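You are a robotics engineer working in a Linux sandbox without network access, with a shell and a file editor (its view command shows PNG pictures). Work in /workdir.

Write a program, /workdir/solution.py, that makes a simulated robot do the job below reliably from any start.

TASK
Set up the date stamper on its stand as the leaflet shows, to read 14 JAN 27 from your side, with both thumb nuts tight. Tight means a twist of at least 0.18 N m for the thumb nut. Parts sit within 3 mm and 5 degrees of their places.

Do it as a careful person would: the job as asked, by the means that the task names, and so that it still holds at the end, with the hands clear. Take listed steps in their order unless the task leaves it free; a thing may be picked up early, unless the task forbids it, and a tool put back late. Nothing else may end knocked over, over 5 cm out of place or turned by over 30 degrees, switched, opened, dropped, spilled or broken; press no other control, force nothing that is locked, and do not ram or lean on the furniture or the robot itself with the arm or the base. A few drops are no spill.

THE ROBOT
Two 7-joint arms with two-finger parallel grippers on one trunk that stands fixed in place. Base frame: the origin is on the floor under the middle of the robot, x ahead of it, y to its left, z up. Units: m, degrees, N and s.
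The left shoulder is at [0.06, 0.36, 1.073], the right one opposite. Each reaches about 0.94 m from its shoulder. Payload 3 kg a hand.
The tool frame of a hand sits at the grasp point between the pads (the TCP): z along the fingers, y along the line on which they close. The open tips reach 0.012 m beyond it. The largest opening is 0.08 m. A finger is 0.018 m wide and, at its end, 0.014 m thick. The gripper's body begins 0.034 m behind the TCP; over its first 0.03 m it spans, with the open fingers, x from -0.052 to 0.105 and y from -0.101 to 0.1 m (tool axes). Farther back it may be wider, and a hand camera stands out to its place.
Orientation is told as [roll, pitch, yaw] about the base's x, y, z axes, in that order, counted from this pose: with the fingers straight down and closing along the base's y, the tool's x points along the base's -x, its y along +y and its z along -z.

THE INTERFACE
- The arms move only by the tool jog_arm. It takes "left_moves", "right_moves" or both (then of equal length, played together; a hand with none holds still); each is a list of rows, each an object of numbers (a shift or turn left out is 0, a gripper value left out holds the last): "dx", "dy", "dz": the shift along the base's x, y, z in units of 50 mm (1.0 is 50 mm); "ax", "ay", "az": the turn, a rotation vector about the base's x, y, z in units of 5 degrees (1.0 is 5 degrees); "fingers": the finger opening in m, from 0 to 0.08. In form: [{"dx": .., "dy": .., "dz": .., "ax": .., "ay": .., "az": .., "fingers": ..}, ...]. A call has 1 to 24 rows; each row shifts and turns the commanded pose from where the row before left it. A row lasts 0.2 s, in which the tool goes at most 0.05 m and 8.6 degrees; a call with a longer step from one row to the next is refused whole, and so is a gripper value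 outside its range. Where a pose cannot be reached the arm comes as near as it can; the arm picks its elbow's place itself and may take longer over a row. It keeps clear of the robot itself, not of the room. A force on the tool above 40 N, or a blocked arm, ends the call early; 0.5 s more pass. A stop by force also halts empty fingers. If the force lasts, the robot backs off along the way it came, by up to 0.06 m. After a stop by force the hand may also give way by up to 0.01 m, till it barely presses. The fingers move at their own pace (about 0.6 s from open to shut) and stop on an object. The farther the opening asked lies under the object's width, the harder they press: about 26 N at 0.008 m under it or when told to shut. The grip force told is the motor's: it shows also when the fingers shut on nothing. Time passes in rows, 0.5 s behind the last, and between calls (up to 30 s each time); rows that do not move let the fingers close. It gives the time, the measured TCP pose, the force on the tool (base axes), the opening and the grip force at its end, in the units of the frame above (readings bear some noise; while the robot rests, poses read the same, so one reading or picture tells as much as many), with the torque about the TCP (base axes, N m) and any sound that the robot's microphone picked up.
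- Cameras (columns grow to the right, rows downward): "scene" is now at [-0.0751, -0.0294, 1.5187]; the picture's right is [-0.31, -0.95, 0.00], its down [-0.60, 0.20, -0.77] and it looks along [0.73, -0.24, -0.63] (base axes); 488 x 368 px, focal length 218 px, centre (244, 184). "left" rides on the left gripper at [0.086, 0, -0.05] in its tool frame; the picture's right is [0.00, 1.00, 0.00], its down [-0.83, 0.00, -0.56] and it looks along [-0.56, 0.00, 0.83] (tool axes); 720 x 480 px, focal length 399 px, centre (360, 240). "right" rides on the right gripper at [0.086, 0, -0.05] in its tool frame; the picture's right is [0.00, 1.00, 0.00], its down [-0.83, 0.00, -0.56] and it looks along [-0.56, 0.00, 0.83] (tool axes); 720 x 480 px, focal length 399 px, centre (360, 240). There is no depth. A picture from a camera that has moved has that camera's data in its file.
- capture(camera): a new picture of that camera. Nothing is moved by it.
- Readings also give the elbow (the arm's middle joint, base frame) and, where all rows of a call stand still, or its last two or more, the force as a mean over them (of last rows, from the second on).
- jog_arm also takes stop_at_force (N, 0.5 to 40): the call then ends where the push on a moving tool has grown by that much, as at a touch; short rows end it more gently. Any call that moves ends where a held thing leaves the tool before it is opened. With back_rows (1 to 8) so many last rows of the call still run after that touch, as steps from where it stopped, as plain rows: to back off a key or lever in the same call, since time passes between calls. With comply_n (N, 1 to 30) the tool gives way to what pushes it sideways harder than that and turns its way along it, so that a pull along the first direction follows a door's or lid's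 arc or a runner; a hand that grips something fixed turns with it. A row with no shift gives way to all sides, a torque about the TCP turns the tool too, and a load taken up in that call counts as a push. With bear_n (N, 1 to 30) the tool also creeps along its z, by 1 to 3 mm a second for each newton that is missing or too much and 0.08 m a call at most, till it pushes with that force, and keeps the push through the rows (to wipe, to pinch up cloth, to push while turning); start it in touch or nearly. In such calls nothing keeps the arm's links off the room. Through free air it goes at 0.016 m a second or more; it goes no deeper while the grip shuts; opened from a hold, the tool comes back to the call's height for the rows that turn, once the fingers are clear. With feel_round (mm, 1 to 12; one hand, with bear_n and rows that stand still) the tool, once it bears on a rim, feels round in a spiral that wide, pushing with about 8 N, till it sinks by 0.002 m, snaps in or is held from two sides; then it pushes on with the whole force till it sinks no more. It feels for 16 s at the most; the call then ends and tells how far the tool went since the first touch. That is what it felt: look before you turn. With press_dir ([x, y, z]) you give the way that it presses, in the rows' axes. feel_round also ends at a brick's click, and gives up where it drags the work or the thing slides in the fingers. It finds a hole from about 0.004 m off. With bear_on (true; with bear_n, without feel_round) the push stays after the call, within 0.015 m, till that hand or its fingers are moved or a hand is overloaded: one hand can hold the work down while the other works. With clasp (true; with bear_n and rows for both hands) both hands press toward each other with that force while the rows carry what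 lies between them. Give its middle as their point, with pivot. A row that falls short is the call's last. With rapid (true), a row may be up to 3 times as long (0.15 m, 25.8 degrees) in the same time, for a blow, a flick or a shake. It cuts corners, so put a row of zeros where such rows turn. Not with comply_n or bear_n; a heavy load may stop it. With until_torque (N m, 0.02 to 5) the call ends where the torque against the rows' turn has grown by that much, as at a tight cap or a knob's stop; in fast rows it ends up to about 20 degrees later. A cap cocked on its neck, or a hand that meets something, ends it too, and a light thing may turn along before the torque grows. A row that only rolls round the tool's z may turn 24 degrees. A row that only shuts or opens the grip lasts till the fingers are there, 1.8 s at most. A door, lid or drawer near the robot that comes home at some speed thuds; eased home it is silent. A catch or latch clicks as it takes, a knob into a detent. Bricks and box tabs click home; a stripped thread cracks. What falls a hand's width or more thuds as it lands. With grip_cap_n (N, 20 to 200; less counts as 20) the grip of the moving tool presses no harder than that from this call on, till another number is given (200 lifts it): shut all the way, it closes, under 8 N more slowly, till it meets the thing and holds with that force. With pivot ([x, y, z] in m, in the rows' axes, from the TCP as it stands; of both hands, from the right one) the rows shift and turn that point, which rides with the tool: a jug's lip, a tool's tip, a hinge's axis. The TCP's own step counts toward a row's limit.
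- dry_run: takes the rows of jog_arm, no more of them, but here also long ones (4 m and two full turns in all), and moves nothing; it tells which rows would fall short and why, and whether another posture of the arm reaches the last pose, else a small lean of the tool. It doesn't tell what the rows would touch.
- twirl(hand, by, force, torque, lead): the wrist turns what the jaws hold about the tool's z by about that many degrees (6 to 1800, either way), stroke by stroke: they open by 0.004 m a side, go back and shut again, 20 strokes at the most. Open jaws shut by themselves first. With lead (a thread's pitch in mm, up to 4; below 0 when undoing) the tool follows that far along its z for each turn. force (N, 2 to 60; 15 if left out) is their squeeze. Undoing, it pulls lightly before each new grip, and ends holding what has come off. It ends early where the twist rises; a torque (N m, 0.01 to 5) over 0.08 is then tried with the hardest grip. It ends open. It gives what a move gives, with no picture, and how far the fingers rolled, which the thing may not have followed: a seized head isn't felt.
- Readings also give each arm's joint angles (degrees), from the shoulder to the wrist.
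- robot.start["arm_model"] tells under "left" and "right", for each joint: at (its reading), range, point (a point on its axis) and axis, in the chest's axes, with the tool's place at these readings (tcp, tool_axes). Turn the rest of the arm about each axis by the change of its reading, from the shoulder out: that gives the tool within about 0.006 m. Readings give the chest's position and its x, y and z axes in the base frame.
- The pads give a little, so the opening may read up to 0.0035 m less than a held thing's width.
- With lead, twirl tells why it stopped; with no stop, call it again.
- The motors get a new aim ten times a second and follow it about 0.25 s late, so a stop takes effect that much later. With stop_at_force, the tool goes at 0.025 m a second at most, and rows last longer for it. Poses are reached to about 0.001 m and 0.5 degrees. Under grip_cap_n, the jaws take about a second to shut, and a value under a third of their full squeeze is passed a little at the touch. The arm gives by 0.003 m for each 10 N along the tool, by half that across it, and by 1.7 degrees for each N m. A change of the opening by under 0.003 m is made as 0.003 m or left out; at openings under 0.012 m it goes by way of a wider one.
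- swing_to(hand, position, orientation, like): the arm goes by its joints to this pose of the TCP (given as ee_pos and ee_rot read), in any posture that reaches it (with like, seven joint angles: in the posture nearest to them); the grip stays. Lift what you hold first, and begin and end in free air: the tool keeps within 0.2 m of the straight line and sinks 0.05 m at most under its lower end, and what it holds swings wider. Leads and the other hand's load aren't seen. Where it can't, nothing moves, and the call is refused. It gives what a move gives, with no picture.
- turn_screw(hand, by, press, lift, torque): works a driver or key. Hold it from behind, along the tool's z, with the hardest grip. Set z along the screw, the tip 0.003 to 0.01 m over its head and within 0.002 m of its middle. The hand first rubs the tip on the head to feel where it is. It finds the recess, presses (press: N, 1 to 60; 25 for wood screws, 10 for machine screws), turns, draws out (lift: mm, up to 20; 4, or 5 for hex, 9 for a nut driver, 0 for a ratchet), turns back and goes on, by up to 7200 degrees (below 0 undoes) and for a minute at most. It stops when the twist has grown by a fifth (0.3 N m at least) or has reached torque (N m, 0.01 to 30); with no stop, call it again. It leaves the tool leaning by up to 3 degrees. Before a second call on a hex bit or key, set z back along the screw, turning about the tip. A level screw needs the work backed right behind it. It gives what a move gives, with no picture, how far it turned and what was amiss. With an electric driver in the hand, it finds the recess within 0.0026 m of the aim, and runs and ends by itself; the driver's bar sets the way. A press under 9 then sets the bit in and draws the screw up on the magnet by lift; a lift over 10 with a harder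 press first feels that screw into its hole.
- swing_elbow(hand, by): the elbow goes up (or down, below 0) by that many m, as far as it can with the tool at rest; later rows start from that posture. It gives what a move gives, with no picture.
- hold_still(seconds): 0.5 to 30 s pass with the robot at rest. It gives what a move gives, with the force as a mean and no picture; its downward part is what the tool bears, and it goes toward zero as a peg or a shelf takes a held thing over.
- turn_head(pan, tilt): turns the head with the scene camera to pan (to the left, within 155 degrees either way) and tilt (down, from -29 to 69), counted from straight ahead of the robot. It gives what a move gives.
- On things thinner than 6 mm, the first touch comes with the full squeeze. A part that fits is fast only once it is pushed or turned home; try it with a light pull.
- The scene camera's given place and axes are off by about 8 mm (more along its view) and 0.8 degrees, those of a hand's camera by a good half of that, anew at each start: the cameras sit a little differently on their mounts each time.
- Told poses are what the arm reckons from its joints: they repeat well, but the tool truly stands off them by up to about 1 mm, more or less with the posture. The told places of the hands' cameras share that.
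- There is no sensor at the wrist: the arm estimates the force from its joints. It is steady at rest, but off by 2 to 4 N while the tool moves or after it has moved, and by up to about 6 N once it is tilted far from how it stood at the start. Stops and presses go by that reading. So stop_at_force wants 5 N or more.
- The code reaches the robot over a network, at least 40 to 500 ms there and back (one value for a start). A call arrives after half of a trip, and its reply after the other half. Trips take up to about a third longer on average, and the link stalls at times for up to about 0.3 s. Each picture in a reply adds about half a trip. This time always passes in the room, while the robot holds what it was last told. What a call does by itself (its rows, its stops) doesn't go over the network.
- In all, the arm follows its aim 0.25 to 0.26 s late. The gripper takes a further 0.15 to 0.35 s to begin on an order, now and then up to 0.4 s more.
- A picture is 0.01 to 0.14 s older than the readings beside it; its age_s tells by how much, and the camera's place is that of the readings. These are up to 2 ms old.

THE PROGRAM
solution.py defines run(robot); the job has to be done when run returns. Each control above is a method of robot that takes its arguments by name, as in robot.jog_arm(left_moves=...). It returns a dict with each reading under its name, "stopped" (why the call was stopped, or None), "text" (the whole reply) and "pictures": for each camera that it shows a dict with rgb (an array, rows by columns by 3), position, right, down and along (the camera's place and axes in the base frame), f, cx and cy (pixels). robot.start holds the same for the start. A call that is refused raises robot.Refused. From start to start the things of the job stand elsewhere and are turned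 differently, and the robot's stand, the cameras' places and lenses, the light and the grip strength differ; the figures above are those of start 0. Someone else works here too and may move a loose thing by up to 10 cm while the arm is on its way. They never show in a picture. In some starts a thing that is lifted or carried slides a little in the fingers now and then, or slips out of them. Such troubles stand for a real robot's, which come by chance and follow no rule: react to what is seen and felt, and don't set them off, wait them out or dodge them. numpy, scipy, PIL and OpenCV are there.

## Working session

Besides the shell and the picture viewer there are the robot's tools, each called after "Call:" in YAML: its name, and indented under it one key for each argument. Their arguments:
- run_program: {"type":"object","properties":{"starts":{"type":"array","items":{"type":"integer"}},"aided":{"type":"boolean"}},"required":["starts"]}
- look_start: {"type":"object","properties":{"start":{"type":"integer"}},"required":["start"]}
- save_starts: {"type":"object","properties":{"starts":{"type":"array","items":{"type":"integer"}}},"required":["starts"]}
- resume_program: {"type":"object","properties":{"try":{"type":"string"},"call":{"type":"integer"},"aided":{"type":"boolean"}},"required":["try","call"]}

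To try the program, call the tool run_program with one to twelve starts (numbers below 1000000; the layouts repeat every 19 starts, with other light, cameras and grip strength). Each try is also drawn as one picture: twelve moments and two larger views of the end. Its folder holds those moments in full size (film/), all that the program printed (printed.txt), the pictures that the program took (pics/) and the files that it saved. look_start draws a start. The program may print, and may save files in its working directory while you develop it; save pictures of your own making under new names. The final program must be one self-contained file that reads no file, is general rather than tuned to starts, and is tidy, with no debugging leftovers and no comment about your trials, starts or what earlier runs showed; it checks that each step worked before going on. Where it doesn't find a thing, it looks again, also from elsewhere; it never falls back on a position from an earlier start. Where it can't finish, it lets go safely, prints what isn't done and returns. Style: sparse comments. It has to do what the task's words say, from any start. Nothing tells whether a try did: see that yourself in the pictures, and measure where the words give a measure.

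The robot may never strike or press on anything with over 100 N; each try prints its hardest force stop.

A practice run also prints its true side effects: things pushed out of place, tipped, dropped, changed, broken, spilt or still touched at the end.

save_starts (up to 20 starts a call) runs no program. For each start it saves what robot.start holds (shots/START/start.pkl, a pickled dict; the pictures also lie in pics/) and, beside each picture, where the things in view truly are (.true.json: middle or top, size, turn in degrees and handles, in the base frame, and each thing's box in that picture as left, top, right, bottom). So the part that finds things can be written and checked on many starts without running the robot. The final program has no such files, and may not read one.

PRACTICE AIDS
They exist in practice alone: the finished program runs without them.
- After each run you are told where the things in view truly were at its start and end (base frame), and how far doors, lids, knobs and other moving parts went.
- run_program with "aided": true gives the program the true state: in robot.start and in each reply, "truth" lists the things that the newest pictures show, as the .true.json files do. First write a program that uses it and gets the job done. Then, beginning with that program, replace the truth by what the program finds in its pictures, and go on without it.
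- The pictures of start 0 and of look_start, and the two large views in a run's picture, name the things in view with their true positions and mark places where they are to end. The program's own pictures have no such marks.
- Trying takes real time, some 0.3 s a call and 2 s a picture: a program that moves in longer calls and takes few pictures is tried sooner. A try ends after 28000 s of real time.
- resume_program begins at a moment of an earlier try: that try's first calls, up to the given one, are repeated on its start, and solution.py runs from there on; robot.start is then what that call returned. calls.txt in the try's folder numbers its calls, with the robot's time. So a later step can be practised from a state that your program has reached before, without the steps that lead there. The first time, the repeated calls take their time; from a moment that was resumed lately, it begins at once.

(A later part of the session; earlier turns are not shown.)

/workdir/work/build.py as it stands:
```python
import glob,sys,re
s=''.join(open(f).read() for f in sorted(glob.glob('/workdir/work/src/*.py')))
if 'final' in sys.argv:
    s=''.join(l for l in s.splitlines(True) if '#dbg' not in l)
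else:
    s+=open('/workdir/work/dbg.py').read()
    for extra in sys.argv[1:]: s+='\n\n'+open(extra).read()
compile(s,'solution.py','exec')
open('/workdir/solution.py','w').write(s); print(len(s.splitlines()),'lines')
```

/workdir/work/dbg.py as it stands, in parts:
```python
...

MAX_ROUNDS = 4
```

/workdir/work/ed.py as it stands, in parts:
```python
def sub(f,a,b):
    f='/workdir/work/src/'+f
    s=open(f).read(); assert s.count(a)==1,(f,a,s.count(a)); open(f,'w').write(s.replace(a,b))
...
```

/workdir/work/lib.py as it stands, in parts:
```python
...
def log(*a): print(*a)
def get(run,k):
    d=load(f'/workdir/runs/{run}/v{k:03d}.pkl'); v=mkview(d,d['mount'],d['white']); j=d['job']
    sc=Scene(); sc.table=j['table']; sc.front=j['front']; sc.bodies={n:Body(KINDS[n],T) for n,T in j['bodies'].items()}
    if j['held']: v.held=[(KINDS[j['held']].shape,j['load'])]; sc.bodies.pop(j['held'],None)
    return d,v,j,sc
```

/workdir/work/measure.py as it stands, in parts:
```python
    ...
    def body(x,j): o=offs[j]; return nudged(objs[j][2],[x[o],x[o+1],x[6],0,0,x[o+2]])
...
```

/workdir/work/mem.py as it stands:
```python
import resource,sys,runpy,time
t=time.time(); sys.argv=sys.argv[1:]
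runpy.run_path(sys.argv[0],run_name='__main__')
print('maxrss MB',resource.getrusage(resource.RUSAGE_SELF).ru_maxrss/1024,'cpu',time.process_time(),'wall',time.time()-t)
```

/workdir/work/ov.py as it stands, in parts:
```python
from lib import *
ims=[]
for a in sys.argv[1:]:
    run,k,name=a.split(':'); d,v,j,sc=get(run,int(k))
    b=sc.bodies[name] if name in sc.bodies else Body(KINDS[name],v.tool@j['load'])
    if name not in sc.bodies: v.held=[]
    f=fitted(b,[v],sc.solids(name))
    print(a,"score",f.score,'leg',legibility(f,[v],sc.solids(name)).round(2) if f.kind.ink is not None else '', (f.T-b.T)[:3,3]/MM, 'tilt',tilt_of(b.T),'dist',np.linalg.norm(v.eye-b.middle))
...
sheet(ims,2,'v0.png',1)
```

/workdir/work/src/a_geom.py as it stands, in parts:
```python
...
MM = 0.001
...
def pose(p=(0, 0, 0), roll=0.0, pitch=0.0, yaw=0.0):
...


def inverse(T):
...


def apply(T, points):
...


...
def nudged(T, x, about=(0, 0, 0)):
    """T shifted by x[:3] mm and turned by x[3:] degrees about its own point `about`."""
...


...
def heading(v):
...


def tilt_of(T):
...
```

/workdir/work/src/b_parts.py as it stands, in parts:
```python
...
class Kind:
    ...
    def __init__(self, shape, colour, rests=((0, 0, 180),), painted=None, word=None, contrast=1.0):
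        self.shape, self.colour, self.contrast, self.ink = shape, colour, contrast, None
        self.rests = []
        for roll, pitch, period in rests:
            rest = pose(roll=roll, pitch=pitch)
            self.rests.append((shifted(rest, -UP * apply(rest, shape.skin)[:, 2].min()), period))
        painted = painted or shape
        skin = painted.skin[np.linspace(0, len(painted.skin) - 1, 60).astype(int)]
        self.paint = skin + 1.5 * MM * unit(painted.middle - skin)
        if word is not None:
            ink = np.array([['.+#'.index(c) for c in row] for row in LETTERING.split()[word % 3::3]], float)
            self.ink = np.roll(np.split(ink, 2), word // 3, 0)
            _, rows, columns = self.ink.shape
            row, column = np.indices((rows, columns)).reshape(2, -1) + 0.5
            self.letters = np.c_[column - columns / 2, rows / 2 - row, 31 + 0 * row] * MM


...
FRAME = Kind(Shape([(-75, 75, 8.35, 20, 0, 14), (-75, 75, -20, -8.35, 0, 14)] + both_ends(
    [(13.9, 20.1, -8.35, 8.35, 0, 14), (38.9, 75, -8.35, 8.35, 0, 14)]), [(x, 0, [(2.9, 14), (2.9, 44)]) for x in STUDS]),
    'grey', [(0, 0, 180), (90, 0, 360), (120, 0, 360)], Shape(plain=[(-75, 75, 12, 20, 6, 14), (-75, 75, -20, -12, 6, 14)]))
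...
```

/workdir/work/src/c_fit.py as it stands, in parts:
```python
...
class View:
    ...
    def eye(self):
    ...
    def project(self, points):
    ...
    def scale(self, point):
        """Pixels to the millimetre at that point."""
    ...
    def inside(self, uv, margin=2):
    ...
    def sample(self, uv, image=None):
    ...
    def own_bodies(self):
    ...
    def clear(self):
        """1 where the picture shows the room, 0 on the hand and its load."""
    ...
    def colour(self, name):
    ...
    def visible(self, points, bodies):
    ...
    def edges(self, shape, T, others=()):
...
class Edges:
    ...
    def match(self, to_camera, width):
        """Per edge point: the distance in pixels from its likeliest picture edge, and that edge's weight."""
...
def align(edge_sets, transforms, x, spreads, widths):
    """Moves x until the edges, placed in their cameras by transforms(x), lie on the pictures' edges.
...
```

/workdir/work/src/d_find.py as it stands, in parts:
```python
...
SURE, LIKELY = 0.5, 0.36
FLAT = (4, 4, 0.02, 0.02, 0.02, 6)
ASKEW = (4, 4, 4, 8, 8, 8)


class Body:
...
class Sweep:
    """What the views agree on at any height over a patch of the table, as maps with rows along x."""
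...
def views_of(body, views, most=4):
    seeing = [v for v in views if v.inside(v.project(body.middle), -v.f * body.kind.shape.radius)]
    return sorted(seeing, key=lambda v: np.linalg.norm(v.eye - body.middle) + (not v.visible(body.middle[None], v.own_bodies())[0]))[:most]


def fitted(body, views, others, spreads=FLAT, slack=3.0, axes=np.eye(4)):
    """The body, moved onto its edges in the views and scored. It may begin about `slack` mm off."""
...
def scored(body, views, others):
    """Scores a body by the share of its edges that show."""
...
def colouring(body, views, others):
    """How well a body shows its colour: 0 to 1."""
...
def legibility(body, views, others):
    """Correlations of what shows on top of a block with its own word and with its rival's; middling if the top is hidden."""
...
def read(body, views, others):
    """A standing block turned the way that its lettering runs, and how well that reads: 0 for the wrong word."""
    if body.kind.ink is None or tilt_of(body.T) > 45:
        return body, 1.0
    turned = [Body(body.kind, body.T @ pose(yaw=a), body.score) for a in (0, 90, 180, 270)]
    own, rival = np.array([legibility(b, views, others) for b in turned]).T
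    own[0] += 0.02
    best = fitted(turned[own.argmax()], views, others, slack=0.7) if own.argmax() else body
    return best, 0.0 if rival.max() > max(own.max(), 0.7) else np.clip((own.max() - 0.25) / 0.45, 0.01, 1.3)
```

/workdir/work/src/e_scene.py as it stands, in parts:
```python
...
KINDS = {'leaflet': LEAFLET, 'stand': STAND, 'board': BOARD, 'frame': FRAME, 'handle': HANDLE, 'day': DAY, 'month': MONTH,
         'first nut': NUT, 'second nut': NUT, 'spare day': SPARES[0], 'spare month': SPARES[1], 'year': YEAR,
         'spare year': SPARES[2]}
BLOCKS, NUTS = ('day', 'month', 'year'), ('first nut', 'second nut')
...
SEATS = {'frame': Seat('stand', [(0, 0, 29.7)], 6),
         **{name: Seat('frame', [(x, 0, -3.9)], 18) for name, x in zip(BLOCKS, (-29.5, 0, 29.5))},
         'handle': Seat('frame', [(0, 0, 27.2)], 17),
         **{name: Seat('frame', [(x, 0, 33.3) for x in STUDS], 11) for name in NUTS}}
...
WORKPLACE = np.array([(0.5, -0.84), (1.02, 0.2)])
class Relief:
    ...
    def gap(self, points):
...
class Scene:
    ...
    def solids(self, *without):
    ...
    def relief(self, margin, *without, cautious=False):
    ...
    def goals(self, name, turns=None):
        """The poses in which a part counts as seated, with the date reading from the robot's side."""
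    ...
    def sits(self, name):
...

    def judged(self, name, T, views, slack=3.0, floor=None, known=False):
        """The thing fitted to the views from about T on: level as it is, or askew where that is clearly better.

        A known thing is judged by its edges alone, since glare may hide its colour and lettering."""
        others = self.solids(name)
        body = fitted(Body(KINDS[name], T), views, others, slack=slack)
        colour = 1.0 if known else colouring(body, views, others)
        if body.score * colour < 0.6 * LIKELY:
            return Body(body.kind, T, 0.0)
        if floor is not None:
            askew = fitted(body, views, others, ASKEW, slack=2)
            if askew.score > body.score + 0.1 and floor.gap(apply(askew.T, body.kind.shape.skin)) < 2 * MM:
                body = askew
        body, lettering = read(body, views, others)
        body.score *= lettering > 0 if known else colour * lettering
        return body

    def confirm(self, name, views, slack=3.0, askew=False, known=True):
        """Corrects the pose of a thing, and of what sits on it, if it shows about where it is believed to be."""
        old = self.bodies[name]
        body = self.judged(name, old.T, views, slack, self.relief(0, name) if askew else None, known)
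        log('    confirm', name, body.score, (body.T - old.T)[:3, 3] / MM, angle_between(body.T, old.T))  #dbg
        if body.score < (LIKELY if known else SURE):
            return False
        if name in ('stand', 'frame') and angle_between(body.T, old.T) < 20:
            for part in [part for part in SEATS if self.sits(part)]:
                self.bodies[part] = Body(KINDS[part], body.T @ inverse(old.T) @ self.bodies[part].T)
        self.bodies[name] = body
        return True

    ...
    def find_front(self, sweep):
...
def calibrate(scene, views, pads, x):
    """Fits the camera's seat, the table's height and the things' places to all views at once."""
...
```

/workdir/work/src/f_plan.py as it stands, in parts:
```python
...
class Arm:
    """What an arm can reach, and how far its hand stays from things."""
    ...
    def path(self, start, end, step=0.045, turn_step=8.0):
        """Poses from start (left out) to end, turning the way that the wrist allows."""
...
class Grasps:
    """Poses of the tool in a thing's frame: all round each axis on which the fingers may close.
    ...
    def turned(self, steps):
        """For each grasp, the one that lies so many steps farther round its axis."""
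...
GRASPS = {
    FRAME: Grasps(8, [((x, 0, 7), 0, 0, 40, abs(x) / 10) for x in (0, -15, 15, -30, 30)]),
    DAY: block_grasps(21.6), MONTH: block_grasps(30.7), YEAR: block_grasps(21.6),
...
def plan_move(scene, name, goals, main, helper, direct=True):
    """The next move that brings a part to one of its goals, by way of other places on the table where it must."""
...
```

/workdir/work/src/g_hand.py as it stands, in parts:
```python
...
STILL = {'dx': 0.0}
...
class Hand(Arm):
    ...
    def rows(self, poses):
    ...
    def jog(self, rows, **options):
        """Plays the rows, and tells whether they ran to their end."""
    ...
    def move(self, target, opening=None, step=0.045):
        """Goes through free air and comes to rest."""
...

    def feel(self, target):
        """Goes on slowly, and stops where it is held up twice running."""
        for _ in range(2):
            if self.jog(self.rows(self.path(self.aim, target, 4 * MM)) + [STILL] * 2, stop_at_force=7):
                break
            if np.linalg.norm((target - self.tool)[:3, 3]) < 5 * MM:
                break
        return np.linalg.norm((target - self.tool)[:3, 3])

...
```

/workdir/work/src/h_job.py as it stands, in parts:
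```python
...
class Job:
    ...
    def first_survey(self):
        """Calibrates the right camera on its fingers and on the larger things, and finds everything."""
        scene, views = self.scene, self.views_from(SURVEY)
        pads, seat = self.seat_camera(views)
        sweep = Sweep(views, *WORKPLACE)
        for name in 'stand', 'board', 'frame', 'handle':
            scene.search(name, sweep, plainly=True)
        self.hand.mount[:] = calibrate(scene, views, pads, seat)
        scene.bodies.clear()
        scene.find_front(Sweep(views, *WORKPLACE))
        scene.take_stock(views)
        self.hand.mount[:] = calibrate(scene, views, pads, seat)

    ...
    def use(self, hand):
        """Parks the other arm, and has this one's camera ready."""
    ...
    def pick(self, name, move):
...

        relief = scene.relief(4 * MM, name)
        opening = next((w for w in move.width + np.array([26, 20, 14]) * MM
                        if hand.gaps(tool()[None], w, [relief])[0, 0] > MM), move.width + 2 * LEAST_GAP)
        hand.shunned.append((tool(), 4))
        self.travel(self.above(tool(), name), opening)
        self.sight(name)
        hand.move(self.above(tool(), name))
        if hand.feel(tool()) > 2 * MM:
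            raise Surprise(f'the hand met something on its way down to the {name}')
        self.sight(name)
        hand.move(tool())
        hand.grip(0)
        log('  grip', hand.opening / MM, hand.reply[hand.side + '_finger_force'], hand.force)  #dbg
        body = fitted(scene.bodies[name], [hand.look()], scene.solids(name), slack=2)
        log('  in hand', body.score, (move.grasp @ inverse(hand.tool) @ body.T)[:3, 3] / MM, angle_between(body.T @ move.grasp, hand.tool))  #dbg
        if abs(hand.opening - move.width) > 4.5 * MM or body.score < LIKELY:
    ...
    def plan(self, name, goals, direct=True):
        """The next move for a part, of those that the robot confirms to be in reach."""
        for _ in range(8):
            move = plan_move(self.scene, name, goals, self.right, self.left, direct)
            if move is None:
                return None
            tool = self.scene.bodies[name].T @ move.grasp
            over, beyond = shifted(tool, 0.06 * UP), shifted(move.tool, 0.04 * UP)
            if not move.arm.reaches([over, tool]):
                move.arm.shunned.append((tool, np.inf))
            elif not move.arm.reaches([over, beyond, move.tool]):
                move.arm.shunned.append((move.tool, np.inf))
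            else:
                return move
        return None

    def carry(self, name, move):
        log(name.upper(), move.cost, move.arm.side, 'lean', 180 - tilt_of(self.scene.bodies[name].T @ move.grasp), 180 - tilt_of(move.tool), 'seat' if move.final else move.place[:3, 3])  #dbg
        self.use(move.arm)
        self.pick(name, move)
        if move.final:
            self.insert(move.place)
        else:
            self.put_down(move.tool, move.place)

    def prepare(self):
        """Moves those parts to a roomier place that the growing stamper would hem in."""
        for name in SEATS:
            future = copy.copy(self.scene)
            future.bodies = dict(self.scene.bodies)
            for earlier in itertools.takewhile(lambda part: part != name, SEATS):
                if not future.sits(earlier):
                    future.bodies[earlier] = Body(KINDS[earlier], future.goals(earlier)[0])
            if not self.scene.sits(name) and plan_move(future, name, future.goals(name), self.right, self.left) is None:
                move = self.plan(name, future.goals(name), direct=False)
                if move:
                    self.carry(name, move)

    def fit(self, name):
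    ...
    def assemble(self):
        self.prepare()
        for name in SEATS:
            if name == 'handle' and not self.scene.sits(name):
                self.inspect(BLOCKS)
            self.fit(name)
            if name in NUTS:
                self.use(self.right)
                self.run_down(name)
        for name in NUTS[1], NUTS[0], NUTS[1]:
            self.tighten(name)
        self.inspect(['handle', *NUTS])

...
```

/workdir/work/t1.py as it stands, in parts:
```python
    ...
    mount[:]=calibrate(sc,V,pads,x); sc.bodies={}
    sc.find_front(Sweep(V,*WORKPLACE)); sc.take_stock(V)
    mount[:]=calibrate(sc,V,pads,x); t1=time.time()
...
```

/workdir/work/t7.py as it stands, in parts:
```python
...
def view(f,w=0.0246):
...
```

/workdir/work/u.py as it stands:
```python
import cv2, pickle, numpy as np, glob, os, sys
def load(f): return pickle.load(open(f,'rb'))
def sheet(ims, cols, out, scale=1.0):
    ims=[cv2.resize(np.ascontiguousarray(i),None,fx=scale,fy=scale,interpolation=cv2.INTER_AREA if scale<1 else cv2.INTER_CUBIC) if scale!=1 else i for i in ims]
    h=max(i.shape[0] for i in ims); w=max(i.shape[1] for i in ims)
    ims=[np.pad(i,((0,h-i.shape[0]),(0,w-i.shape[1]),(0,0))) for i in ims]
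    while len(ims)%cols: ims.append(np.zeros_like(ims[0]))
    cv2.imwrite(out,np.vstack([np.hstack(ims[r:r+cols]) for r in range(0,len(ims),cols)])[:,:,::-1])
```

```bash
cd /workdir/work; cat ed.py; python3 - <<'E'
from ed import *
sub('d_find','''    seeing = [v for v in views if v.inside(v.project(body.middle), -v.f * body.kind.shape.radius)]
''','''    seeing = [v for v in views if v.inside(v.project(apply(body.T, body.kind.paint))).any()]
''')
E
cat > t5.py <<'E'
from lib import *
import re
def fit2(body, views, others, slack, riders=(), spreads=FLAT):
    shape,T=body.solid
    parts=[(shape,np.eye(4))]+[(s,inverse(T)@R) for s,R in riders]
    sets=[(v.edges(s,T@rel,[body.solid,*others]),rel) for v in views for s,rel in parts]
    sets=[(e,rel) for e,rel in sets if len(e.points)>8]
    widths=np.geomspace(max(1.5,slack*views[0].scale(body.middle)),1,5)
    cams=[inverse(e.view.camera) for e,_ in sets]
    x=align([e for e,_ in sets],lambda x:[c@N@rel for N in [nudged(T,x,shape.middle)] for c,(e,rel) in zip(cams,sets)],np.zeros(6),spreads,widths)
    return scored(Body(body.kind,nudged(T,x,shape.middle)),views,others)
for run in sys.argv[1:]:
    lines=open(f'../runs/{run}/log.txt').read().splitlines(); out=[]
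    for i,l in enumerate(lines):
        m=re.match(r'v(\d+)\s+confirm (frame|stand)',l)
        if m and 'held' in lines[i-1]:
            d,v,j,sc=get(run,int(m[1])); n=m[2]; b=sc.bodies[n]; o=sc.solids(n)
            riders=[sc.bodies[p].solid for p in (*BLOCKS,'handle') if n=='frame' and sc.sits(p)]
            r=[fit2(b,[v],o,3),fit2(b,[v],o,1),fit2(b,[v],o,3,riders),fit2(b,[v],o,1,riders)]
            ds=[(inverse(b.T)@f.T)[0,3]*1000 for f in r]
            if np.ptp(ds)>0.5 or max(np.abs(ds))>1.2: print(run,m[1],n,j['held'],' | '.join(f'{x:5.2f} {f.score:.2f}' for x,f in zip(ds,r)))
E
python3 t5.py 023_start7 023_start9 023_start10 023_start11 023_start12 023_start13 023_start16 020_start1 020_start3 020_start5 020_start6
```

```text
def sub(f,a,b):
    f='/workdir/work/src/'+f
    s=open(f).read(); assert s.count(a)==1,(f,a,s.count(a)); open(f,'w').write(s.replace(a,b))
def cut(f,a,b,new):
    f='/workdir/work/src/'+f
    s=open(f).read(); assert s.count(a)==1,(f,a,s.count(a)); i=s.index(a); j=s.index(b,i+1) if b else len(s); open(f,'w').write(s[:i]+new+s[j:])
023_start7 47 frame year -8.45 0.70 | -8.44 0.70 | -0.16 0.80 | -0.16 0.80
023_start9 22 stand frame -4.95 0.86 | -4.97 0.86 | -4.95 0.86 | -4.97 0.86
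023_start9 26 stand frame  0.06 0.92 | -1.19 0.91 |  0.06 0.92 | -1.19 0.91
023_start10 50 frame month  0.52 0.65 | -0.14 0.71 | -0.12 0.71 | -0.12 0.71
023_start10 87 frame second nut  0.17 0.68 |  0.10 0.63 | -0.74 0.59 | -0.77 0.59
023_start10 88 frame second nut  0.08 0.67 |  0.03 0.67 | -0.94 0.59 | -0.94 0.60
023_start11 55 frame year  0.42 0.79 |  0.42 0.79 | -0.61 0.79 | -0.61 0.79
023_start11 56 frame year  0.85 0.80 |  0.90 0.80 | -0.75 0.80 | -0.76 0.80
023_start11 91 frame second nut  0.04 0.76 |  0.04 0.76 | -1.56 0.56 |  0.14 0.74
023_start11 92 frame second nut  0.07 0.73 |  0.07 0.73 | -1.57 0.58 |  0.17 0.72
023_start12 43 frame year -0.83 0.83 | -0.82 0.83 |  0.61 0.79 |  0.62 0.79
023_start12 44 frame year  0.84 0.82 |  0.75 0.82 |  1.29 0.82 |  1.30 0.82
023_start13 48 frame year -2.50 0.80 | -0.23 0.82 | -0.71 0.82 | -0.70 0.82
023_start13 49 frame year  0.12 0.83 |  0.11 0.83 |  1.76 0.82 | -0.84 0.83
023_start13 79 frame second nut  0.31 0.73 |  0.31 0.73 | -0.32 0.66 | -0.37 0.65
023_start13 80 frame second nut -0.15 0.72 | -0.15 0.72 | -0.87 0.63 | -0.90 0.63
023_start16 34 frame year  2.37 0.74 |  0.39 0.76 | -0.09 0.76 | -0.09 0.76
023_start16 68 frame second nut  0.52 0.75 |  0.52 0.75 | -0.62 0.59 | -0.70 0.59
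023_start16 69 frame second nut  0.08 0.72 |  0.08 0.72 | -0.80 0.60 | -0.85 0.59Traceback (most recent call last):
  File "<stdin>", line 2, in <module>
  File "/workdir/work/ed.py", line 3, in sub
    s=open(f).read(); assert s.count(a)==1,(f,a,s.count(a)); open(f,'w').write(s.replace(a,b))
      ~~~~^^^
FileNotFoundError: [Errno 2] No such file or directory: '/workdir/work/src/d_find'
Traceback (most recent call last):
  File "/workdir/work/t5.py", line 13, in <module>
    lines=open(f'../runs/{run}/log.txt').read().splitlines(); out=[]
          ~~~~^^^^^^^^^^^^^^^^^^^^^^^^^^
FileNotFoundError: [Errno 2] No such file or directory: '../runs/020_start1/log.txt'
```

```bash
cd /workdir/work; sed -i "s#f='/workdir/work/src/'+f#f='/workdir/work/src/'+f.removesuffix('.py')+'.py'#" ed.py; python3 - <<'E'
from ed import *
sub('d_find','''    seeing = [v for v in views if v.inside(v.project(body.middle), -v.f * body.kind.shape.radius)]
''','''    seeing = [v for v in views if v.inside(v.project(apply(body.T, body.kind.paint))).any()]
''')
E
sed -i 's/r=\[fit2(b,\[v\],o,3),.*/S=lambda s:(s,s,.02,.02,.02,1.5*s); r=[fit2(b,[v],o,3),fit2(b,[v],o,3,(),S(0.5)),fit2(b,[v],o,3,(),S(0.25)),fit2(b,[v],o,3,riders,S(0.5)),fit2(b,[v],o,3,riders,S(0.25))]/' t5.py
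python3 t5.py 023_start7 023_start9 023_start10 023_start11 023_start12 023_start13 023_start16; python3 ov.py 023_start9:22:stand 023_start11:55:frame 023_start11:91:frame
```

```text
023_start7 47 frame year -8.45 0.70 | -0.22 0.81 | -0.05 0.81 | -0.16 0.80 | -0.16 0.80
023_start9 22 stand frame -4.95 0.86 | -0.02 0.74 | -0.00 0.74 | -0.02 0.74 | -0.00 0.74
023_start10 50 frame month  0.52 0.65 | -0.13 0.71 | -0.13 0.71 | -0.12 0.71 | -0.11 0.71
023_start10 87 frame second nut  0.17 0.68 |  0.16 0.68 |  0.10 0.63 | -0.72 0.59 | -0.66 0.60
023_start10 88 frame second nut  0.08 0.67 |  0.07 0.67 |  0.04 0.67 | -0.91 0.60 | -0.84 0.61
023_start11 55 frame year  0.42 0.79 |  0.02 0.79 |  0.00 0.79 | -0.60 0.79 | -0.58 0.79
023_start11 56 frame year  0.85 0.80 |  0.02 0.80 |  0.01 0.80 | -0.75 0.80 | -0.73 0.80
023_start11 91 frame second nut  0.04 0.76 |  0.04 0.76 |  0.03 0.76 | -1.39 0.58 |  0.12 0.75
023_start11 92 frame second nut  0.07 0.73 |  0.07 0.73 |  0.06 0.73 | -1.45 0.58 |  0.15 0.72
023_start12 43 frame year -0.83 0.83 | -0.72 0.83 | -0.50 0.82 |  0.61 0.79 |  0.57 0.79
023_start12 44 frame year  0.84 0.82 |  0.02 0.82 |  0.00 0.82 |  1.28 0.82 |  1.23 0.82
023_start13 48 frame year -2.50 0.80 | -0.19 0.82 | -0.12 0.82 | -0.69 0.82 | -0.63 0.82
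023_start13 49 frame year  0.12 0.83 |  0.01 0.83 |  0.00 0.83 |  1.72 0.82 | -0.81 0.83
023_start13 79 frame second nut  0.31 0.73 |  0.30 0.73 |  0.27 0.73 | -0.31 0.66 | -0.29 0.66
023_start13 80 frame second nut -0.15 0.72 | -0.16 0.72 | -0.15 0.72 | -0.87 0.63 | -0.69 0.64
023_start16 34 frame year  2.37 0.74 |  0.45 0.76 |  0.09 0.77 | -0.09 0.76 | -0.09 0.76
023_start16 68 frame second nut  0.52 0.75 |  0.50 0.75 |  0.45 0.75 | -0.42 0.60 |  0.02 0.66
023_start16 69 frame second nut  0.08 0.72 |  0.08 0.72 |  0.07 0.72 | -0.66 0.61 | -0.14 0.69
023_start9:22:stand score 0.8561060915265948 leg  [-0.64 -4.92  0.  ] tilt 0.013614073464814825 dist 0.11553487921609136
   colour 1.0 4 [0.22 0.23 0.22]
023_start11:55:frame score 0.7882847355151803 leg  [ 0.02 -0.45  0.01] tilt 0.03247155124257081 dist 0.09778447770826218
   colour 0.9728054 29 [0.7  0.7  0.67]
023_start11:91:frame score 0.7559510095278602 leg  [-0.06 -0.06  0.  ] tilt 0.04089148584031263 dist 0.1715859611565686
   colour 0.763055 32 [0.76 0.73 0.76]
```

View /workdir/work/v0.png

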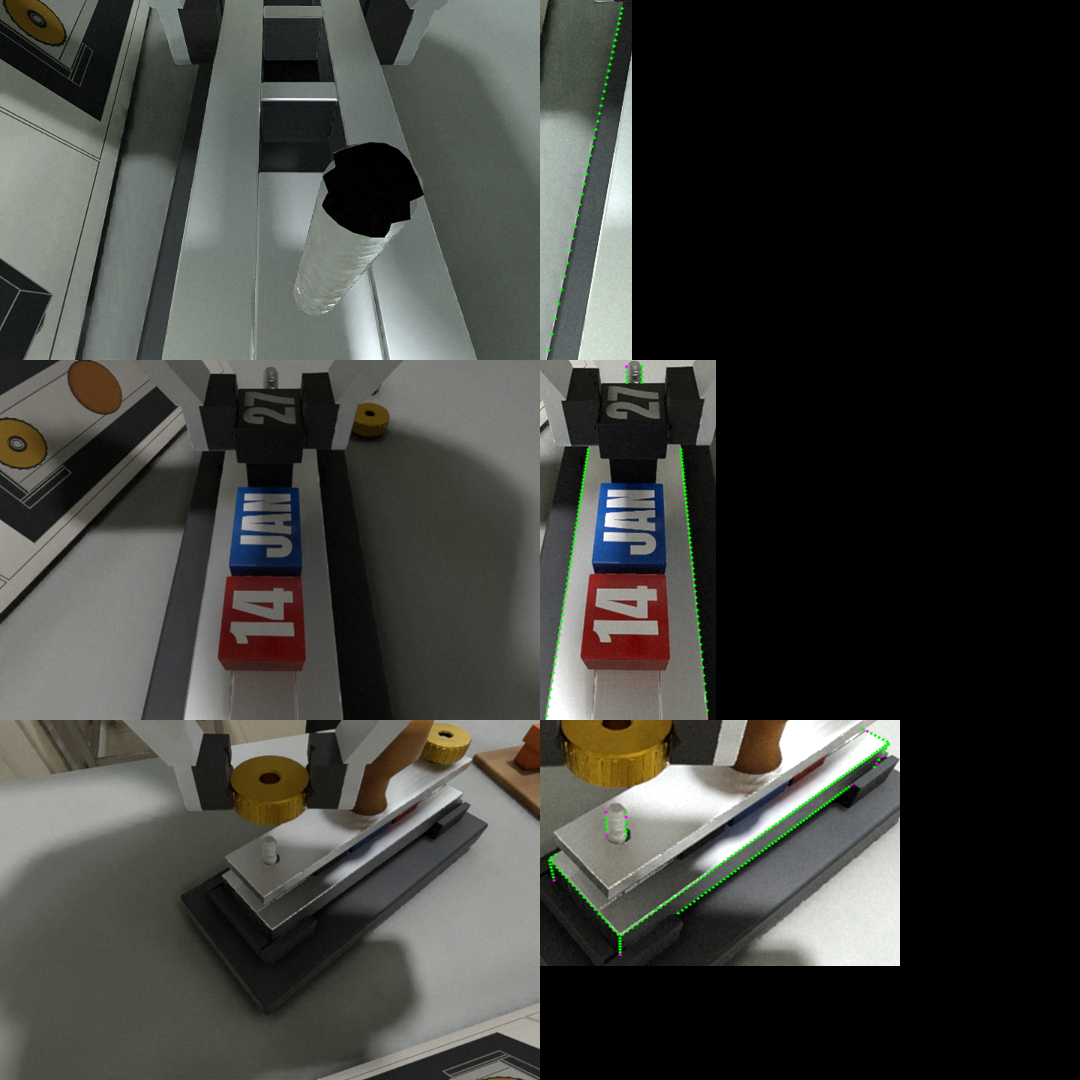

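```bash
cd /workdir/work; python3 - <<'E'
from lib import *
d,v,j,sc=get('023_start7',22); b=fitted(sc.bodies['month'],[v],sc.solids('month'))
for a in (0,90,180,270): print(a,legibility(Body(b.kind,b.T@pose(yaw=a)),[v],sc.solids('month')))
d,v,j,sc=get('023_start18',16); V=[get('023_start18',k)[1] for k in range(8,16)]
for v in V: v.mount=d['mount']; v.white=d['white']
for n in 'year','spare year':
    b=fitted(sc.bodies[n],V,sc.solids(n)); print(n,b.score,'colour',colouring(b,V,sc.solids(n)),legibility(b,V,sc.solids(n)))
    for v in views_of(b,V):
        p=apply(b.T,b.kind.paint); p=p[v.visible(p,[*sc.solids(n),*v.own_bodies()])]
        print(v.sample(v.project(p),v.colour(b.kind.colour)).mean(), len(p), np.median(v.sample(v.project(p))/v.white,0), legibility(b,[v],sc.solids(n)))
E
python3 ov.py 023_start7:22:month 023_start18:12:year 023_start18:10:year
```

```text
0 [0.19 0.11]
90 [ 0.12 -0.1 ]
180 [0.32 0.38]
270 [ 0.09 -0.09]
year 0.5557266666426416 colour 0.5110395 [0.91 0.51]
0.5532245 60 [0.3  0.28 0.28] [0.92 0.51]
0.182726 60 [0.64 0.58 0.55] [0.91 0.52]
0.14557561 60 [0.27 0.24 0.23] [0.88 0.5 ]
3.7858586e-05 27 [0.17 0.12 0.08] [0.6 0. ]
spare year 0.5482642825208691 colour 1.0 [0.91 0.51]
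0.8844555 60 [1.05 1.04 1.07] [0.93 0.5 ]
0.4331797 60 [0.38 0.28 0.22] [0.88 0.52]
0.84210527 19 [1.01 1.01 1.04] [0.6 0. ]
023_start7:22:month score 0.5711158596021498 leg [0.19 0.11] [ 1.83 -1.35  0.01] tilt 0.0038648217812224353 dist 0.11706699066351098
   colour 0.8231373 60 [0.26 0.54 1.09]
023_start18:12:year score 0.4748109806263968 leg [0.95 0.51] [0.19 0.04 0.  ] tilt 0.0007769499675487596 dist 0.2842076668570169
   colour 0.55929464 60 [0.3  0.28 0.28]
023_start18:10:year score 0.5649720352455329 leg [0.92 0.53] [ 0.06 -0.25 -0.  ] tilt 0.0007769499675487596 dist 0.32103132430738446
   colour 0.17994523 60 [0.65 0.56 0.56]
```

View /workdir/work/v0.png

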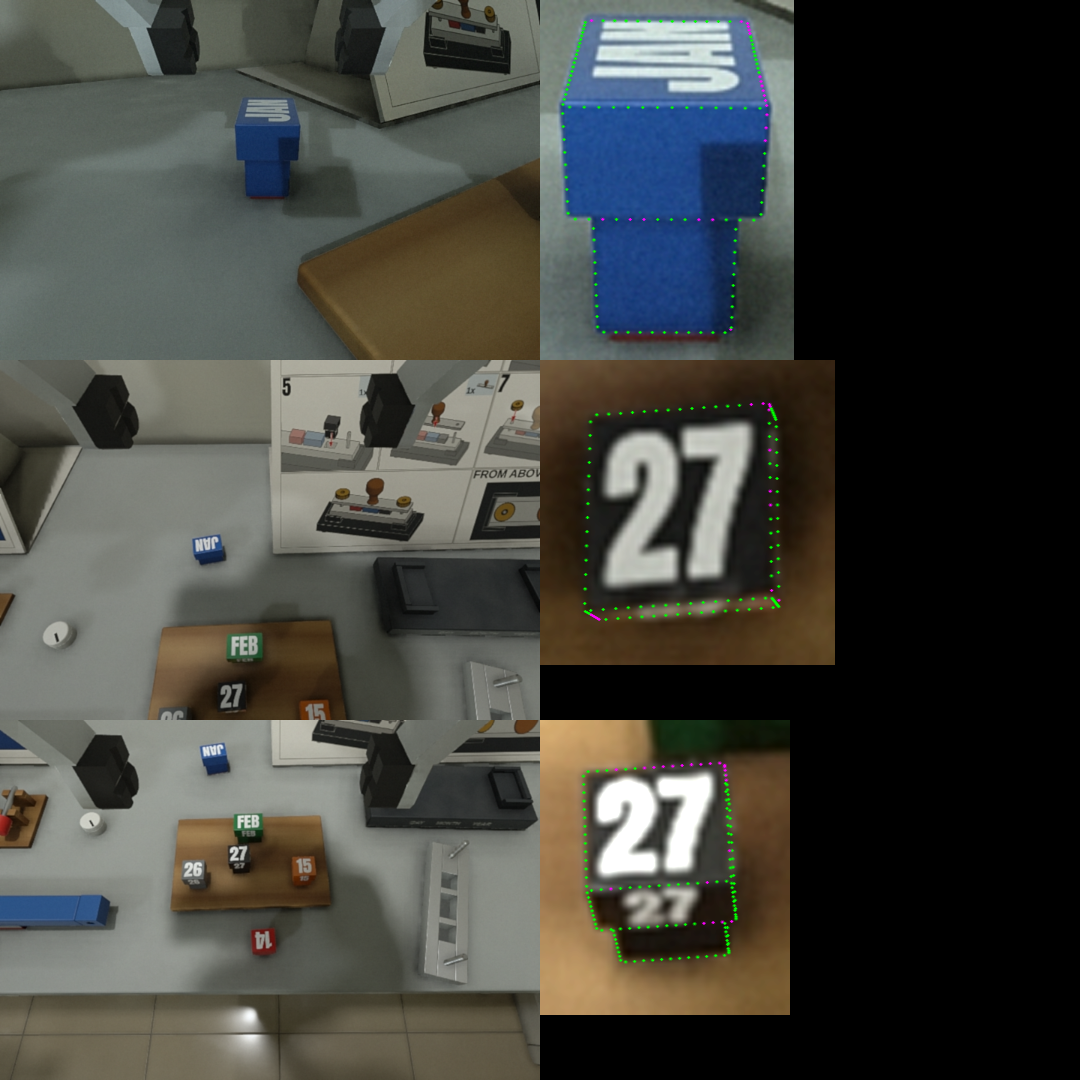

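```bash
cd /workdir/work; python3 - <<'E'
from ed import *
sub('d_find','''FLAT = (4, 4, 0.02, 0.02, 0.02, 6)
ASKEW = (4, 4, 4, 8, 8, 8)
''','''# How far a fit may shift and turn a thing. From close by, little tells where a long thing lies along itself.
FLAT, ASKEW, LONG = (4, 4, 0.02, 0.02, 0.02, 6), (4, 4, 4, 8, 8, 8), (0.3, 4, 0.02, 0.02, 0.02, 6)
''')
sub('d_find','''    own[0] += 0.02
    best = fitted(turned[own.argmax()], views, others, slack=0.7) if own.argmax() else body
    return best, 0.0 if rival.max() > max(own.max(), 0.7) else np.clip((own.max() - 0.25) / 0.45, 0.01, 1.3)
''','''    if own.max() > max(own[0] + 0.02, 0.5):
        body = fitted(turned[own.argmax()], views, others, slack=0.7)
    return body, 0.0 if rival.max() > max(own.max(), 0.7) else np.clip((own.max() - 0.25) / 0.45, 0.01, 1.3)
''')
sub('b_parts','''        self.shape, self.colour, self.contrast, self.ink = shape, colour, contrast, None
''','''        self.shape, self.colour, self.contrast, self.ink = shape, colour, contrast, None
        self.long = shape.radius > 0.05
''')
sub('e_scene','''        others = self.solids(name)
        body = fitted(Body(KINDS[name], T), views, others, slack=slack)
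        colour = 1.0 if known else colouring(body, views, others)
        if body.score * colour < 0.6 * LIKELY:
            return Body(body.kind, T, 0.0)
''','''        kind, others = KINDS[name], self.solids(name)
        body = fitted(Body(kind, T), views, others, LONG if known and kind.long else FLAT, slack, pose(yaw=heading(T[:, 0])))
        colour = 1.0 if known else colouring(body, views, others)
        if body.score * max(colour, 0.5 * (kind.ink is not None)) < 0.6 * LIKELY:
            return Body(kind, T, 0.0)
''')
sub('e_scene','''floor.gap(apply(askew.T, body.kind.shape.skin))''','''floor.gap(apply(askew.T, kind.shape.skin))''')
sub('e_scene','''        body.score *= lettering > 0 if known else colour * lettering
''','''        body.score *= lettering > 0 if known else max(colour * lettering, 4 * (lettering - 1.05))
''')
sub('e_scene','''        body = self.judged(name, old.T, views, slack, self.relief(0, name) if askew else None, known)
''','''        floor = self.relief(0, name) if askew else None
        starts = [old.T @ pose((x * MM, 0, 0)) for x in ((0, -6, 6) if old.kind.long and not known else (0,))]
        body = max((self.judged(name, T, views, slack, floor, known) for T in starts), key=lambda body: body.score)
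''')
sub('f_plan','''    FRAME: Grasps(8, [((x, 0, 7), 0, 0, 40, abs(x) / 10) for x in (0, -15, 15, -30, 30)]),''',
'''    FRAME: Grasps(8, [((x, 0, z), 0, 0, 40, abs(x) / 8 + z - 7) for x in (0, -15, 15, -30, 30) for z in (7, 10, 12.5)]),''')
sub('g_hand','''    def feel(self, target):
        """Goes on slowly, and stops where it is held up twice running."""
        for _ in range(2):
            if self.jog(self.rows(self.path(self.aim, target, 4 * MM)) + [STILL] * 2, stop_at_force=7):''','''    def feel(self, target, step=2.2 * MM):
        """Goes on slowly, and stops where it is held up twice running; tells how far it stayed short."""
        for _ in range(2):
            if self.jog(self.rows(self.path(self.aim, target, step)) + [STILL] * 2, stop_at_force=7):''')
sub('h_job','''        if hand.feel(tool()) > 2 * MM:''','''        if hand.feel(tool(), 4 * MM) > 2 * MM:''')
sub('h_job','''            tool = self.scene.bodies[name].T @ move.grasp
            over, beyond''','''            self.use(move.arm)
            tool = self.scene.bodies[name].T @ move.grasp
            over, beyond''')
sub('h_job','''        self.use(move.arm)
        self.pick(name, move)''','''        self.pick(name, move)''')
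sub('h_job','''        self.hand.mount[:] = calibrate(scene, views, pads, seat)
        scene.bodies.clear()
        scene.find_front(Sweep(views, *WORKPLACE))
''','''        self.hand.mount[:] = calibrate(scene, views, pads, seat)
        scene.bodies.clear()
        sweep.cache.clear()
        scene.find_front(sweep)
''')
E
sed -i 's/sc.find_front(Sweep(V,\*WORKPLACE))/sw.cache.clear(); sc.find_front(sw)/' t1.py
python3 mem.py t1.py 023_start18 023_start14; grep -n "edges', *self.table\|def level" -A3 src/d_find.py | head
```

```text
023_start18 22s table 0.7297 front 0.548 leaflet 0.71 916,-300 t61; stand 0.74 776,-298 t0; board 0.61 692,-65 t0; frame 0.65 633,-271 t0; handle 0.61 709,-641 t0; day 0.84 594,-81 t0; month 0.84 831,-19 t0; first nut 0.64 734,-439 t0; second nut 0.63 612,-410 t0; spare day 0.76 667,-121 t0; spare month 0.78 720,-64 t0; year 0.57 681,-56 t0; spare year 0.74 663,-11 t0;
023_start14 18s table 0.7301 front 0.548 leaflet 0.69 915,-310 t61; stand 0.77 756,-347 t0; board 0.59 699,-95 t0; frame 0.70 634,-381 t0; handle 0.55 633,-537 t0; day 0.82 835,-16 t0; month 0.81 602,-62 t0; first nut 0.64 602,-219 t0; second nut 0.64 687,-656 t0; spare day 0.71 672,-150 t0; spare month 0.82 727,-95 t0; year 0.87 799,-194 t0; spare year 0.76 672,-40 t0;
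maxrss MB 465.984375 cpu 48.576092906 wall 40.958033323287964
60:    def level(self, name, z):
61-        """Maps of a colour, or for 'edges' of the cosine and sine of twice their direction."""
62-        step = CELL if name == 'edges' else 3 * CELL
63-        key = name, round(z / step)
```

```bash
cd /workdir/work; python3 - <<'E'
from ed import *
sub('e_scene','''    def judged(self, name''','''    def lies_on_frame(self, name):
        x, y, z = apply(inverse(self.bodies['frame'].T), self.bodies[name].middle) / MM
        return abs(x) < 75 and abs(y) < 20 and z > 7

    def judged(self, name''')
sub('h_job','''    def prepare(self):
''','''    def move_aside(self, name, goals):
        move = self.plan(name, goals, direct=False)
        if move:
            self.carry(name, move)

    def uncover(self):
        """Takes the handle off a block that does not sit, and the blocks too off a frame that does not."""
        scene = self.scene
        if not all(map(scene.sits, BLOCKS)) and not any(map(scene.lies_on_frame, NUTS)):
            for name in ['handle'] if scene.sits('frame') else ['handle', *BLOCKS]:
                if scene.lies_on_frame(name):
                    self.move_aside(name, scene.goals(name))

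    def prepare(self):
''')
sub('h_job','''                move = self.plan(name, future.goals(name), direct=False)
                if move:
                    self.carry(name, move)
''','''                self.move_aside(name, future.goals(name))
''')
sub('h_job','''        self.prepare()
''','''        self.uncover()
        self.prepare()
''')
E
ls scene*.pkl; cat t3.py
```

```text
scene0.pkl
scene12.pkl
scene13.pkl
scene14.pkl
scene16.pkl
scene17.pkl
scene18.pkl
scene2.pkl
scene4.pkl
scene8.pkl
from lib import *
import re
rows=open('layouts.txt').read().split('--- ')[1:]
LEAF={2:(.838,-.3095),4:(.824,-.2576),13:(.839,-.374)}
def scene_of(s):
    sc=Scene(); sc.front=0.6 if s==12 else 0.55; seen=set()
    for l in rows[s].split('\n')[1:]:
        m=re.match(r'\s+([a-z ]+) (\[.*?\]) (\[.*?\]) (\S+) (\d+)',l)
        if not m: continue
        n,c,sz,yaw,tilt=m[1],eval(m[2]),eval(m[3]),float(m[4]),int(m[5])
        n={'stamp stand':'stand','type frame':'frame','stamp handle':'handle','type board':'board','thumb nut':'first nut'}.get(n,n.replace(' block',''))
        if n in sc.bodies: n='second nut' if 'nut' in n else 'spare '+n
        if n in KINDS: sc.bodies[n]=Body(KINDS[n],pose((c[0],c[1],0.738 if c[2]==0.753 else 0.73),yaw=yaw))
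    if os.path.exists(f'scene{s}.pkl'):
        sc.table,sc.front,B,sc.clutter=load(f'scene{s}.pkl'); sc.bodies={n:Body(KINDS[n],T) for n,T in B.items()}
    else:
        t=[t for t in truth_of(s) if 'leaflet' in t['name'] and t['centre'][1]<0]
        if t: t=t[0]; sc.bodies['leaflet']=Body(LEAFLET,pose((t['centre'][0]-0.0965,t['centre'][1],0.73),yaw=t['yaw'])@LEAFLET.rests[0][0])
        else: sc.bodies['leaflet']=Body(LEAFLET,pose((0.835,-0.31,0.73),yaw=-90)@LEAFLET.rests[0][0])
    return sc
R,L=Arm('right'),Arm('left')
if __name__=='__main__':
  print(len(PALM),len(FINGER))
  for s in range(19):
    sc=scene_of(s); out=[]; t=time.time()
    for name in SEATS:
        base=sc.bodies[SEATS[name][0]]
        if base.T[1,0]>0: base.T=base.T@pose(yaw=180)
        for k in range(4):
            m=plan_move(sc,name,base,seats_of(name),R,L)
            if m is None: out.append(name+' NONE'); sc.bodies[name].T=base.T@seats_of(name)[0]; break
            tool=sc.bodies[name].T@m.grasp; sc.bodies[name].T=m.place
            if m.seat is not None: break
            out.append(f'{name} {m.arm.side} c{m.cost:.0f} lean {180-tilt_of(tool):.0f} yaw {m.arm.angles(tool)[3]:.0f} -> {m.place[:2,3]} rest {tilt_of(m.place):.0f} lean {180-tilt_of(m.tool):.0f};')
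    print(s,f'{time.time()-t:.1f}s',*out)
```

```bash
cd /workdir/work; python3 - <<'E'
from ed import *
sub('e_scene','abs(y) < 20 and z > 7','abs(y) < 20 and 7 < z < 70')
E
(OMP_NUM_THREADS=1 OPENBLAS_NUM_THREADS=1 python3 t1.py 018_start0 020_start1 020_start2 020_start3 020_start4 020_start5 020_start6 023_start7 023_start8 > a.txt &  OMP_NUM_THREADS=1 OPENBLAS_NUM_THREADS=1 python3 t1.py 023_start9 023_start10 023_start11 023_start12 023_start13 023_start15 023_start16 023_start17 > b.txt; wait); cat a.txt b.txt | sed 's/ t0//g; s/ [0-9-]*,[0-9-]*//g'
cat > t3.py <<'E'
from lib import *
def scene_of(s):
    sc=Scene(); sc.table,sc.front,B,sc.clutter=load(f'scene{s}.pkl'); sc.bodies={n:Body(KINDS[n],T) for n,T in B.items()}; return sc
def dry(sc):
    R,L=Arm('right'),Arm('left'); out=[]
    for name in SEATS:
        for k in range(5):
            m=plan_move(sc,name,sc.goals(name),R,L)
            if m is None: out.append(name+' NONE'); sc.bodies[name].T=sc.goals(name)[0]; break
            tool=sc.bodies[name].T@m.grasp; sc.bodies[name].T=m.place
            if m.final:
                if m.cost>4: out.append(f'{name} c{m.cost:.0f} z{m.grasp[2,3]*1000:.0f};')
                break
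            out.append(f'{name} {m.arm.side} c{m.cost:.0f} lean {180-tilt_of(tool):.0f} rest {tilt_of(m.place):.0f};')
    return out
if __name__=='__main__':
    for s in range(19):
        t=time.time(); out=dry(scene_of(s)); print(s,f'{time.time()-t:.1f}s',*out)
E
python3 t3.py
```

```text
018_start0 29s table 0.7294 front 0.550 leaflet 0.71 t61; stand 0.80; board 0.59; frame 0.66; handle 0.60; day 0.90; month 0.64; first nut 0.67; second nut 0.63; spare day 0.73; spare month 0.86; year 0.75; spare year 0.79;
020_start1 29s table 0.7295 front 0.548 leaflet 0.75 t61; stand 0.82; board 0.59; frame 0.70; handle 0.61; day 0.82; month 0.85; first nut 0.70; second nut 0.69; spare day 0.80; spare month 0.86; year 0.69; spare year 0.84;
020_start2 29s table 0.7307 front 0.550 leaflet 0.63 t61; stand 0.64; board 0.55; frame 0.62; handle 0.55; day 0.72; month 0.62; first nut 0.58; second nut 0.58; spare day 0.64; spare month 0.70; year 0.66; spare year 0.66;
020_start3 27s table 0.7293 front 0.548 leaflet 0.71 t61; stand 0.81; board 0.63; frame 0.66; handle 0.65; day 0.81; month 0.70; first nut 0.63; second nut 0.63; spare day 0.74; spare month 0.84; year 0.74; spare year 0.74;
020_start4 29s table 0.7294 front 0.550 leaflet 0.71 t61; stand 0.78; board 0.62; frame 0.65; handle 0.63; day 0.84; month 0.63 t83; first nut 0.67; second nut 0.67; spare day 0.72; spare month 0.82; year 0.81; spare year 0.73;
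020_start5 27s table 0.7299 front 0.550 leaflet 0.72 t61; stand 0.74; board 0.59; frame 0.69; handle 0.67; day 0.89; month 0.80; first nut 0.68; second nut 0.67; spare day 0.77; spare month 0.84; year 0.86; spare year 0.74;
020_start6 26s table 0.7292 front 0.548 leaflet 0.77 t61; stand 0.77; board 0.61; frame 0.71; handle 0.65; day 0.89; month 0.86; first nut 0.73; second nut 0.71; spare day 0.75; spare month 0.80; year 0.85; spare year 0.81;
023_start7 29s table 0.7307 front 0.548 leaflet 0.71 t61; stand 0.71; board 0.58; frame 0.73; handle 0.61; day 0.75; month 0.77; first nut 0.68; second nut 0.67; spare day 0.66; spare month 0.78; year 0.69; spare year 0.78;
023_start8 28s table 0.7299 front 0.550 leaflet 0.70 t61; stand 0.80; board 0.61; frame 0.64; handle 0.60; day 0.85; month 0.85; first nut 0.70; second nut 0.67; spare day 0.71; spare month 0.77; year 0.74; spare year 0.74;
023_start9 32s table 0.7296 front 0.548 leaflet 0.75 t61; stand 0.79; board 0.64; frame 0.71; handle 0.67; day 0.89 t1; month 0.80; first nut 0.71; second nut 0.69; spare day 0.81; spare month 0.90; year 0.91; spare year 0.88;
023_start10 30s table 0.7297 front 0.550 leaflet 0.72 t61; stand 0.82; board 0.62; frame 0.67; handle 0.62; day 0.82; month 0.79; first nut 0.66; second nut 0.66; spare day 0.74; spare month 0.84; year 0.89; spare year 0.74;
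023_start11 30s table 0.7292 front 0.550 leaflet 0.70 t61; stand 0.81; board 0.64; frame 0.64; handle 0.59; day 0.81; month 0.76; first nut 0.68; second nut 0.66; spare day 0.74; spare month 0.80; year 0.77; spare year 0.73;
023_start12 26s table 0.7290 front 0.598 leaflet 0.75 t61; stand 0.81; board 0.64; frame 0.77; handle 0.63; day 0.86; month 0.80; first nut 0.70; second nut 0.66; spare day 0.78; spare month 0.83; year 0.87; spare year 0.82;
023_start13 25s table 0.7295 front 0.550 leaflet 0.75 t61; stand 0.75; board 0.65; frame 0.64; handle 0.69; day 0.90; month 0.85; first nut 0.69; second nut 0.67; spare day 0.80; spare month 0.82; year 0.88; spare year 0.85;
023_start15 28s table 0.7300 front 0.550 leaflet 0.69 t61; stand 0.74; board 0.59; frame 0.66; handle 0.60; day 0.86; month 0.78; first nut 0.66; second nut 0.64; spare day 0.72; spare month 0.81; year 0.72; spare year 0.72;
023_start16 28s table 0.7292 front 0.548 leaflet 0.74 t61; stand 0.85; board 0.65; frame 0.74; handle 0.64; day 0.86; month 0.86 t1; first nut 0.69; second nut 0.69; spare day 0.80; spare month 0.85; year 0.67; spare year 0.79;
023_start17 26s table 0.7299 front 0.548 leaflet 0.71 t61; stand 0.71; board 0.55; frame 0.73; handle 0.65; day 0.88; month 0.79 t1; first nut 0.67; second nut 0.66; spare day 0.69; spare month 0.83; year 0.78; spare year 0.75;
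0 2.4s day right c13 lean 20 rest 0;
1 2.9s day right c15 lean 35 rest 0;
2 3.3s month right c19 lean 45 rest 0; year right c15 lean 20 rest 0;
3 3.1s year right c16 lean 20 rest 0;
4 2.7s frame c4 z15; month NONE year left c17 lean 10 rest 0;
5 3.4s day right c11 lean 5 rest 0; year right c17 lean 30 rest 0;
6 2.4s
7 3.6s month right c14 lean 25 rest 0;
8 5.4s day right c11 lean 0 rest 0; month right c11 lean 0 rest 0; year right c16 lean 15 rest 0;
9 4.0s year right c17 lean 30 rest 0;
10 4.4s month left c17 lean 20 rest 0;
11 6.6s frame c4 z15; day right c14 lean 20 rest 0; year right c15 lean 15 rest 0; handle right c11 lean 10 rest 0;
12 2.7s frame c4 z15;
13 5.2s day right c14 lean 25 rest 0; month right c11 lean 0 rest 0; year right c16 lean 15 rest 0;
14 3.6s day right c15 lean 35 rest 0; year right c17 lean 35 rest 0;
15 2.8s month right c18 lean 40 rest 0;
16 3.2s handle right c21 lean 65 rest 0;
17 3.2s month left c23 lean 55 rest 0; handle right c12 lean 15 rest 0;
18 3.0s frame c9 z18; month right c16 lean 25 rest 0; year right c15 lean 0 rest 0;
```

```bash
cd /workdir/work; sed -i 's/^MAX_ROUNDS = 4/MAX_ROUNDS = 6/' dbg.py; python3 build.py; mkdir -p bak/src_b; cp src/*.py bak/src_b/; du -sh ../runs; df -h /workdir | tail -1
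```

```text
1623 lines
2.7G	../runs
/dev/vda        252G  4.2G   78G   6% /
```

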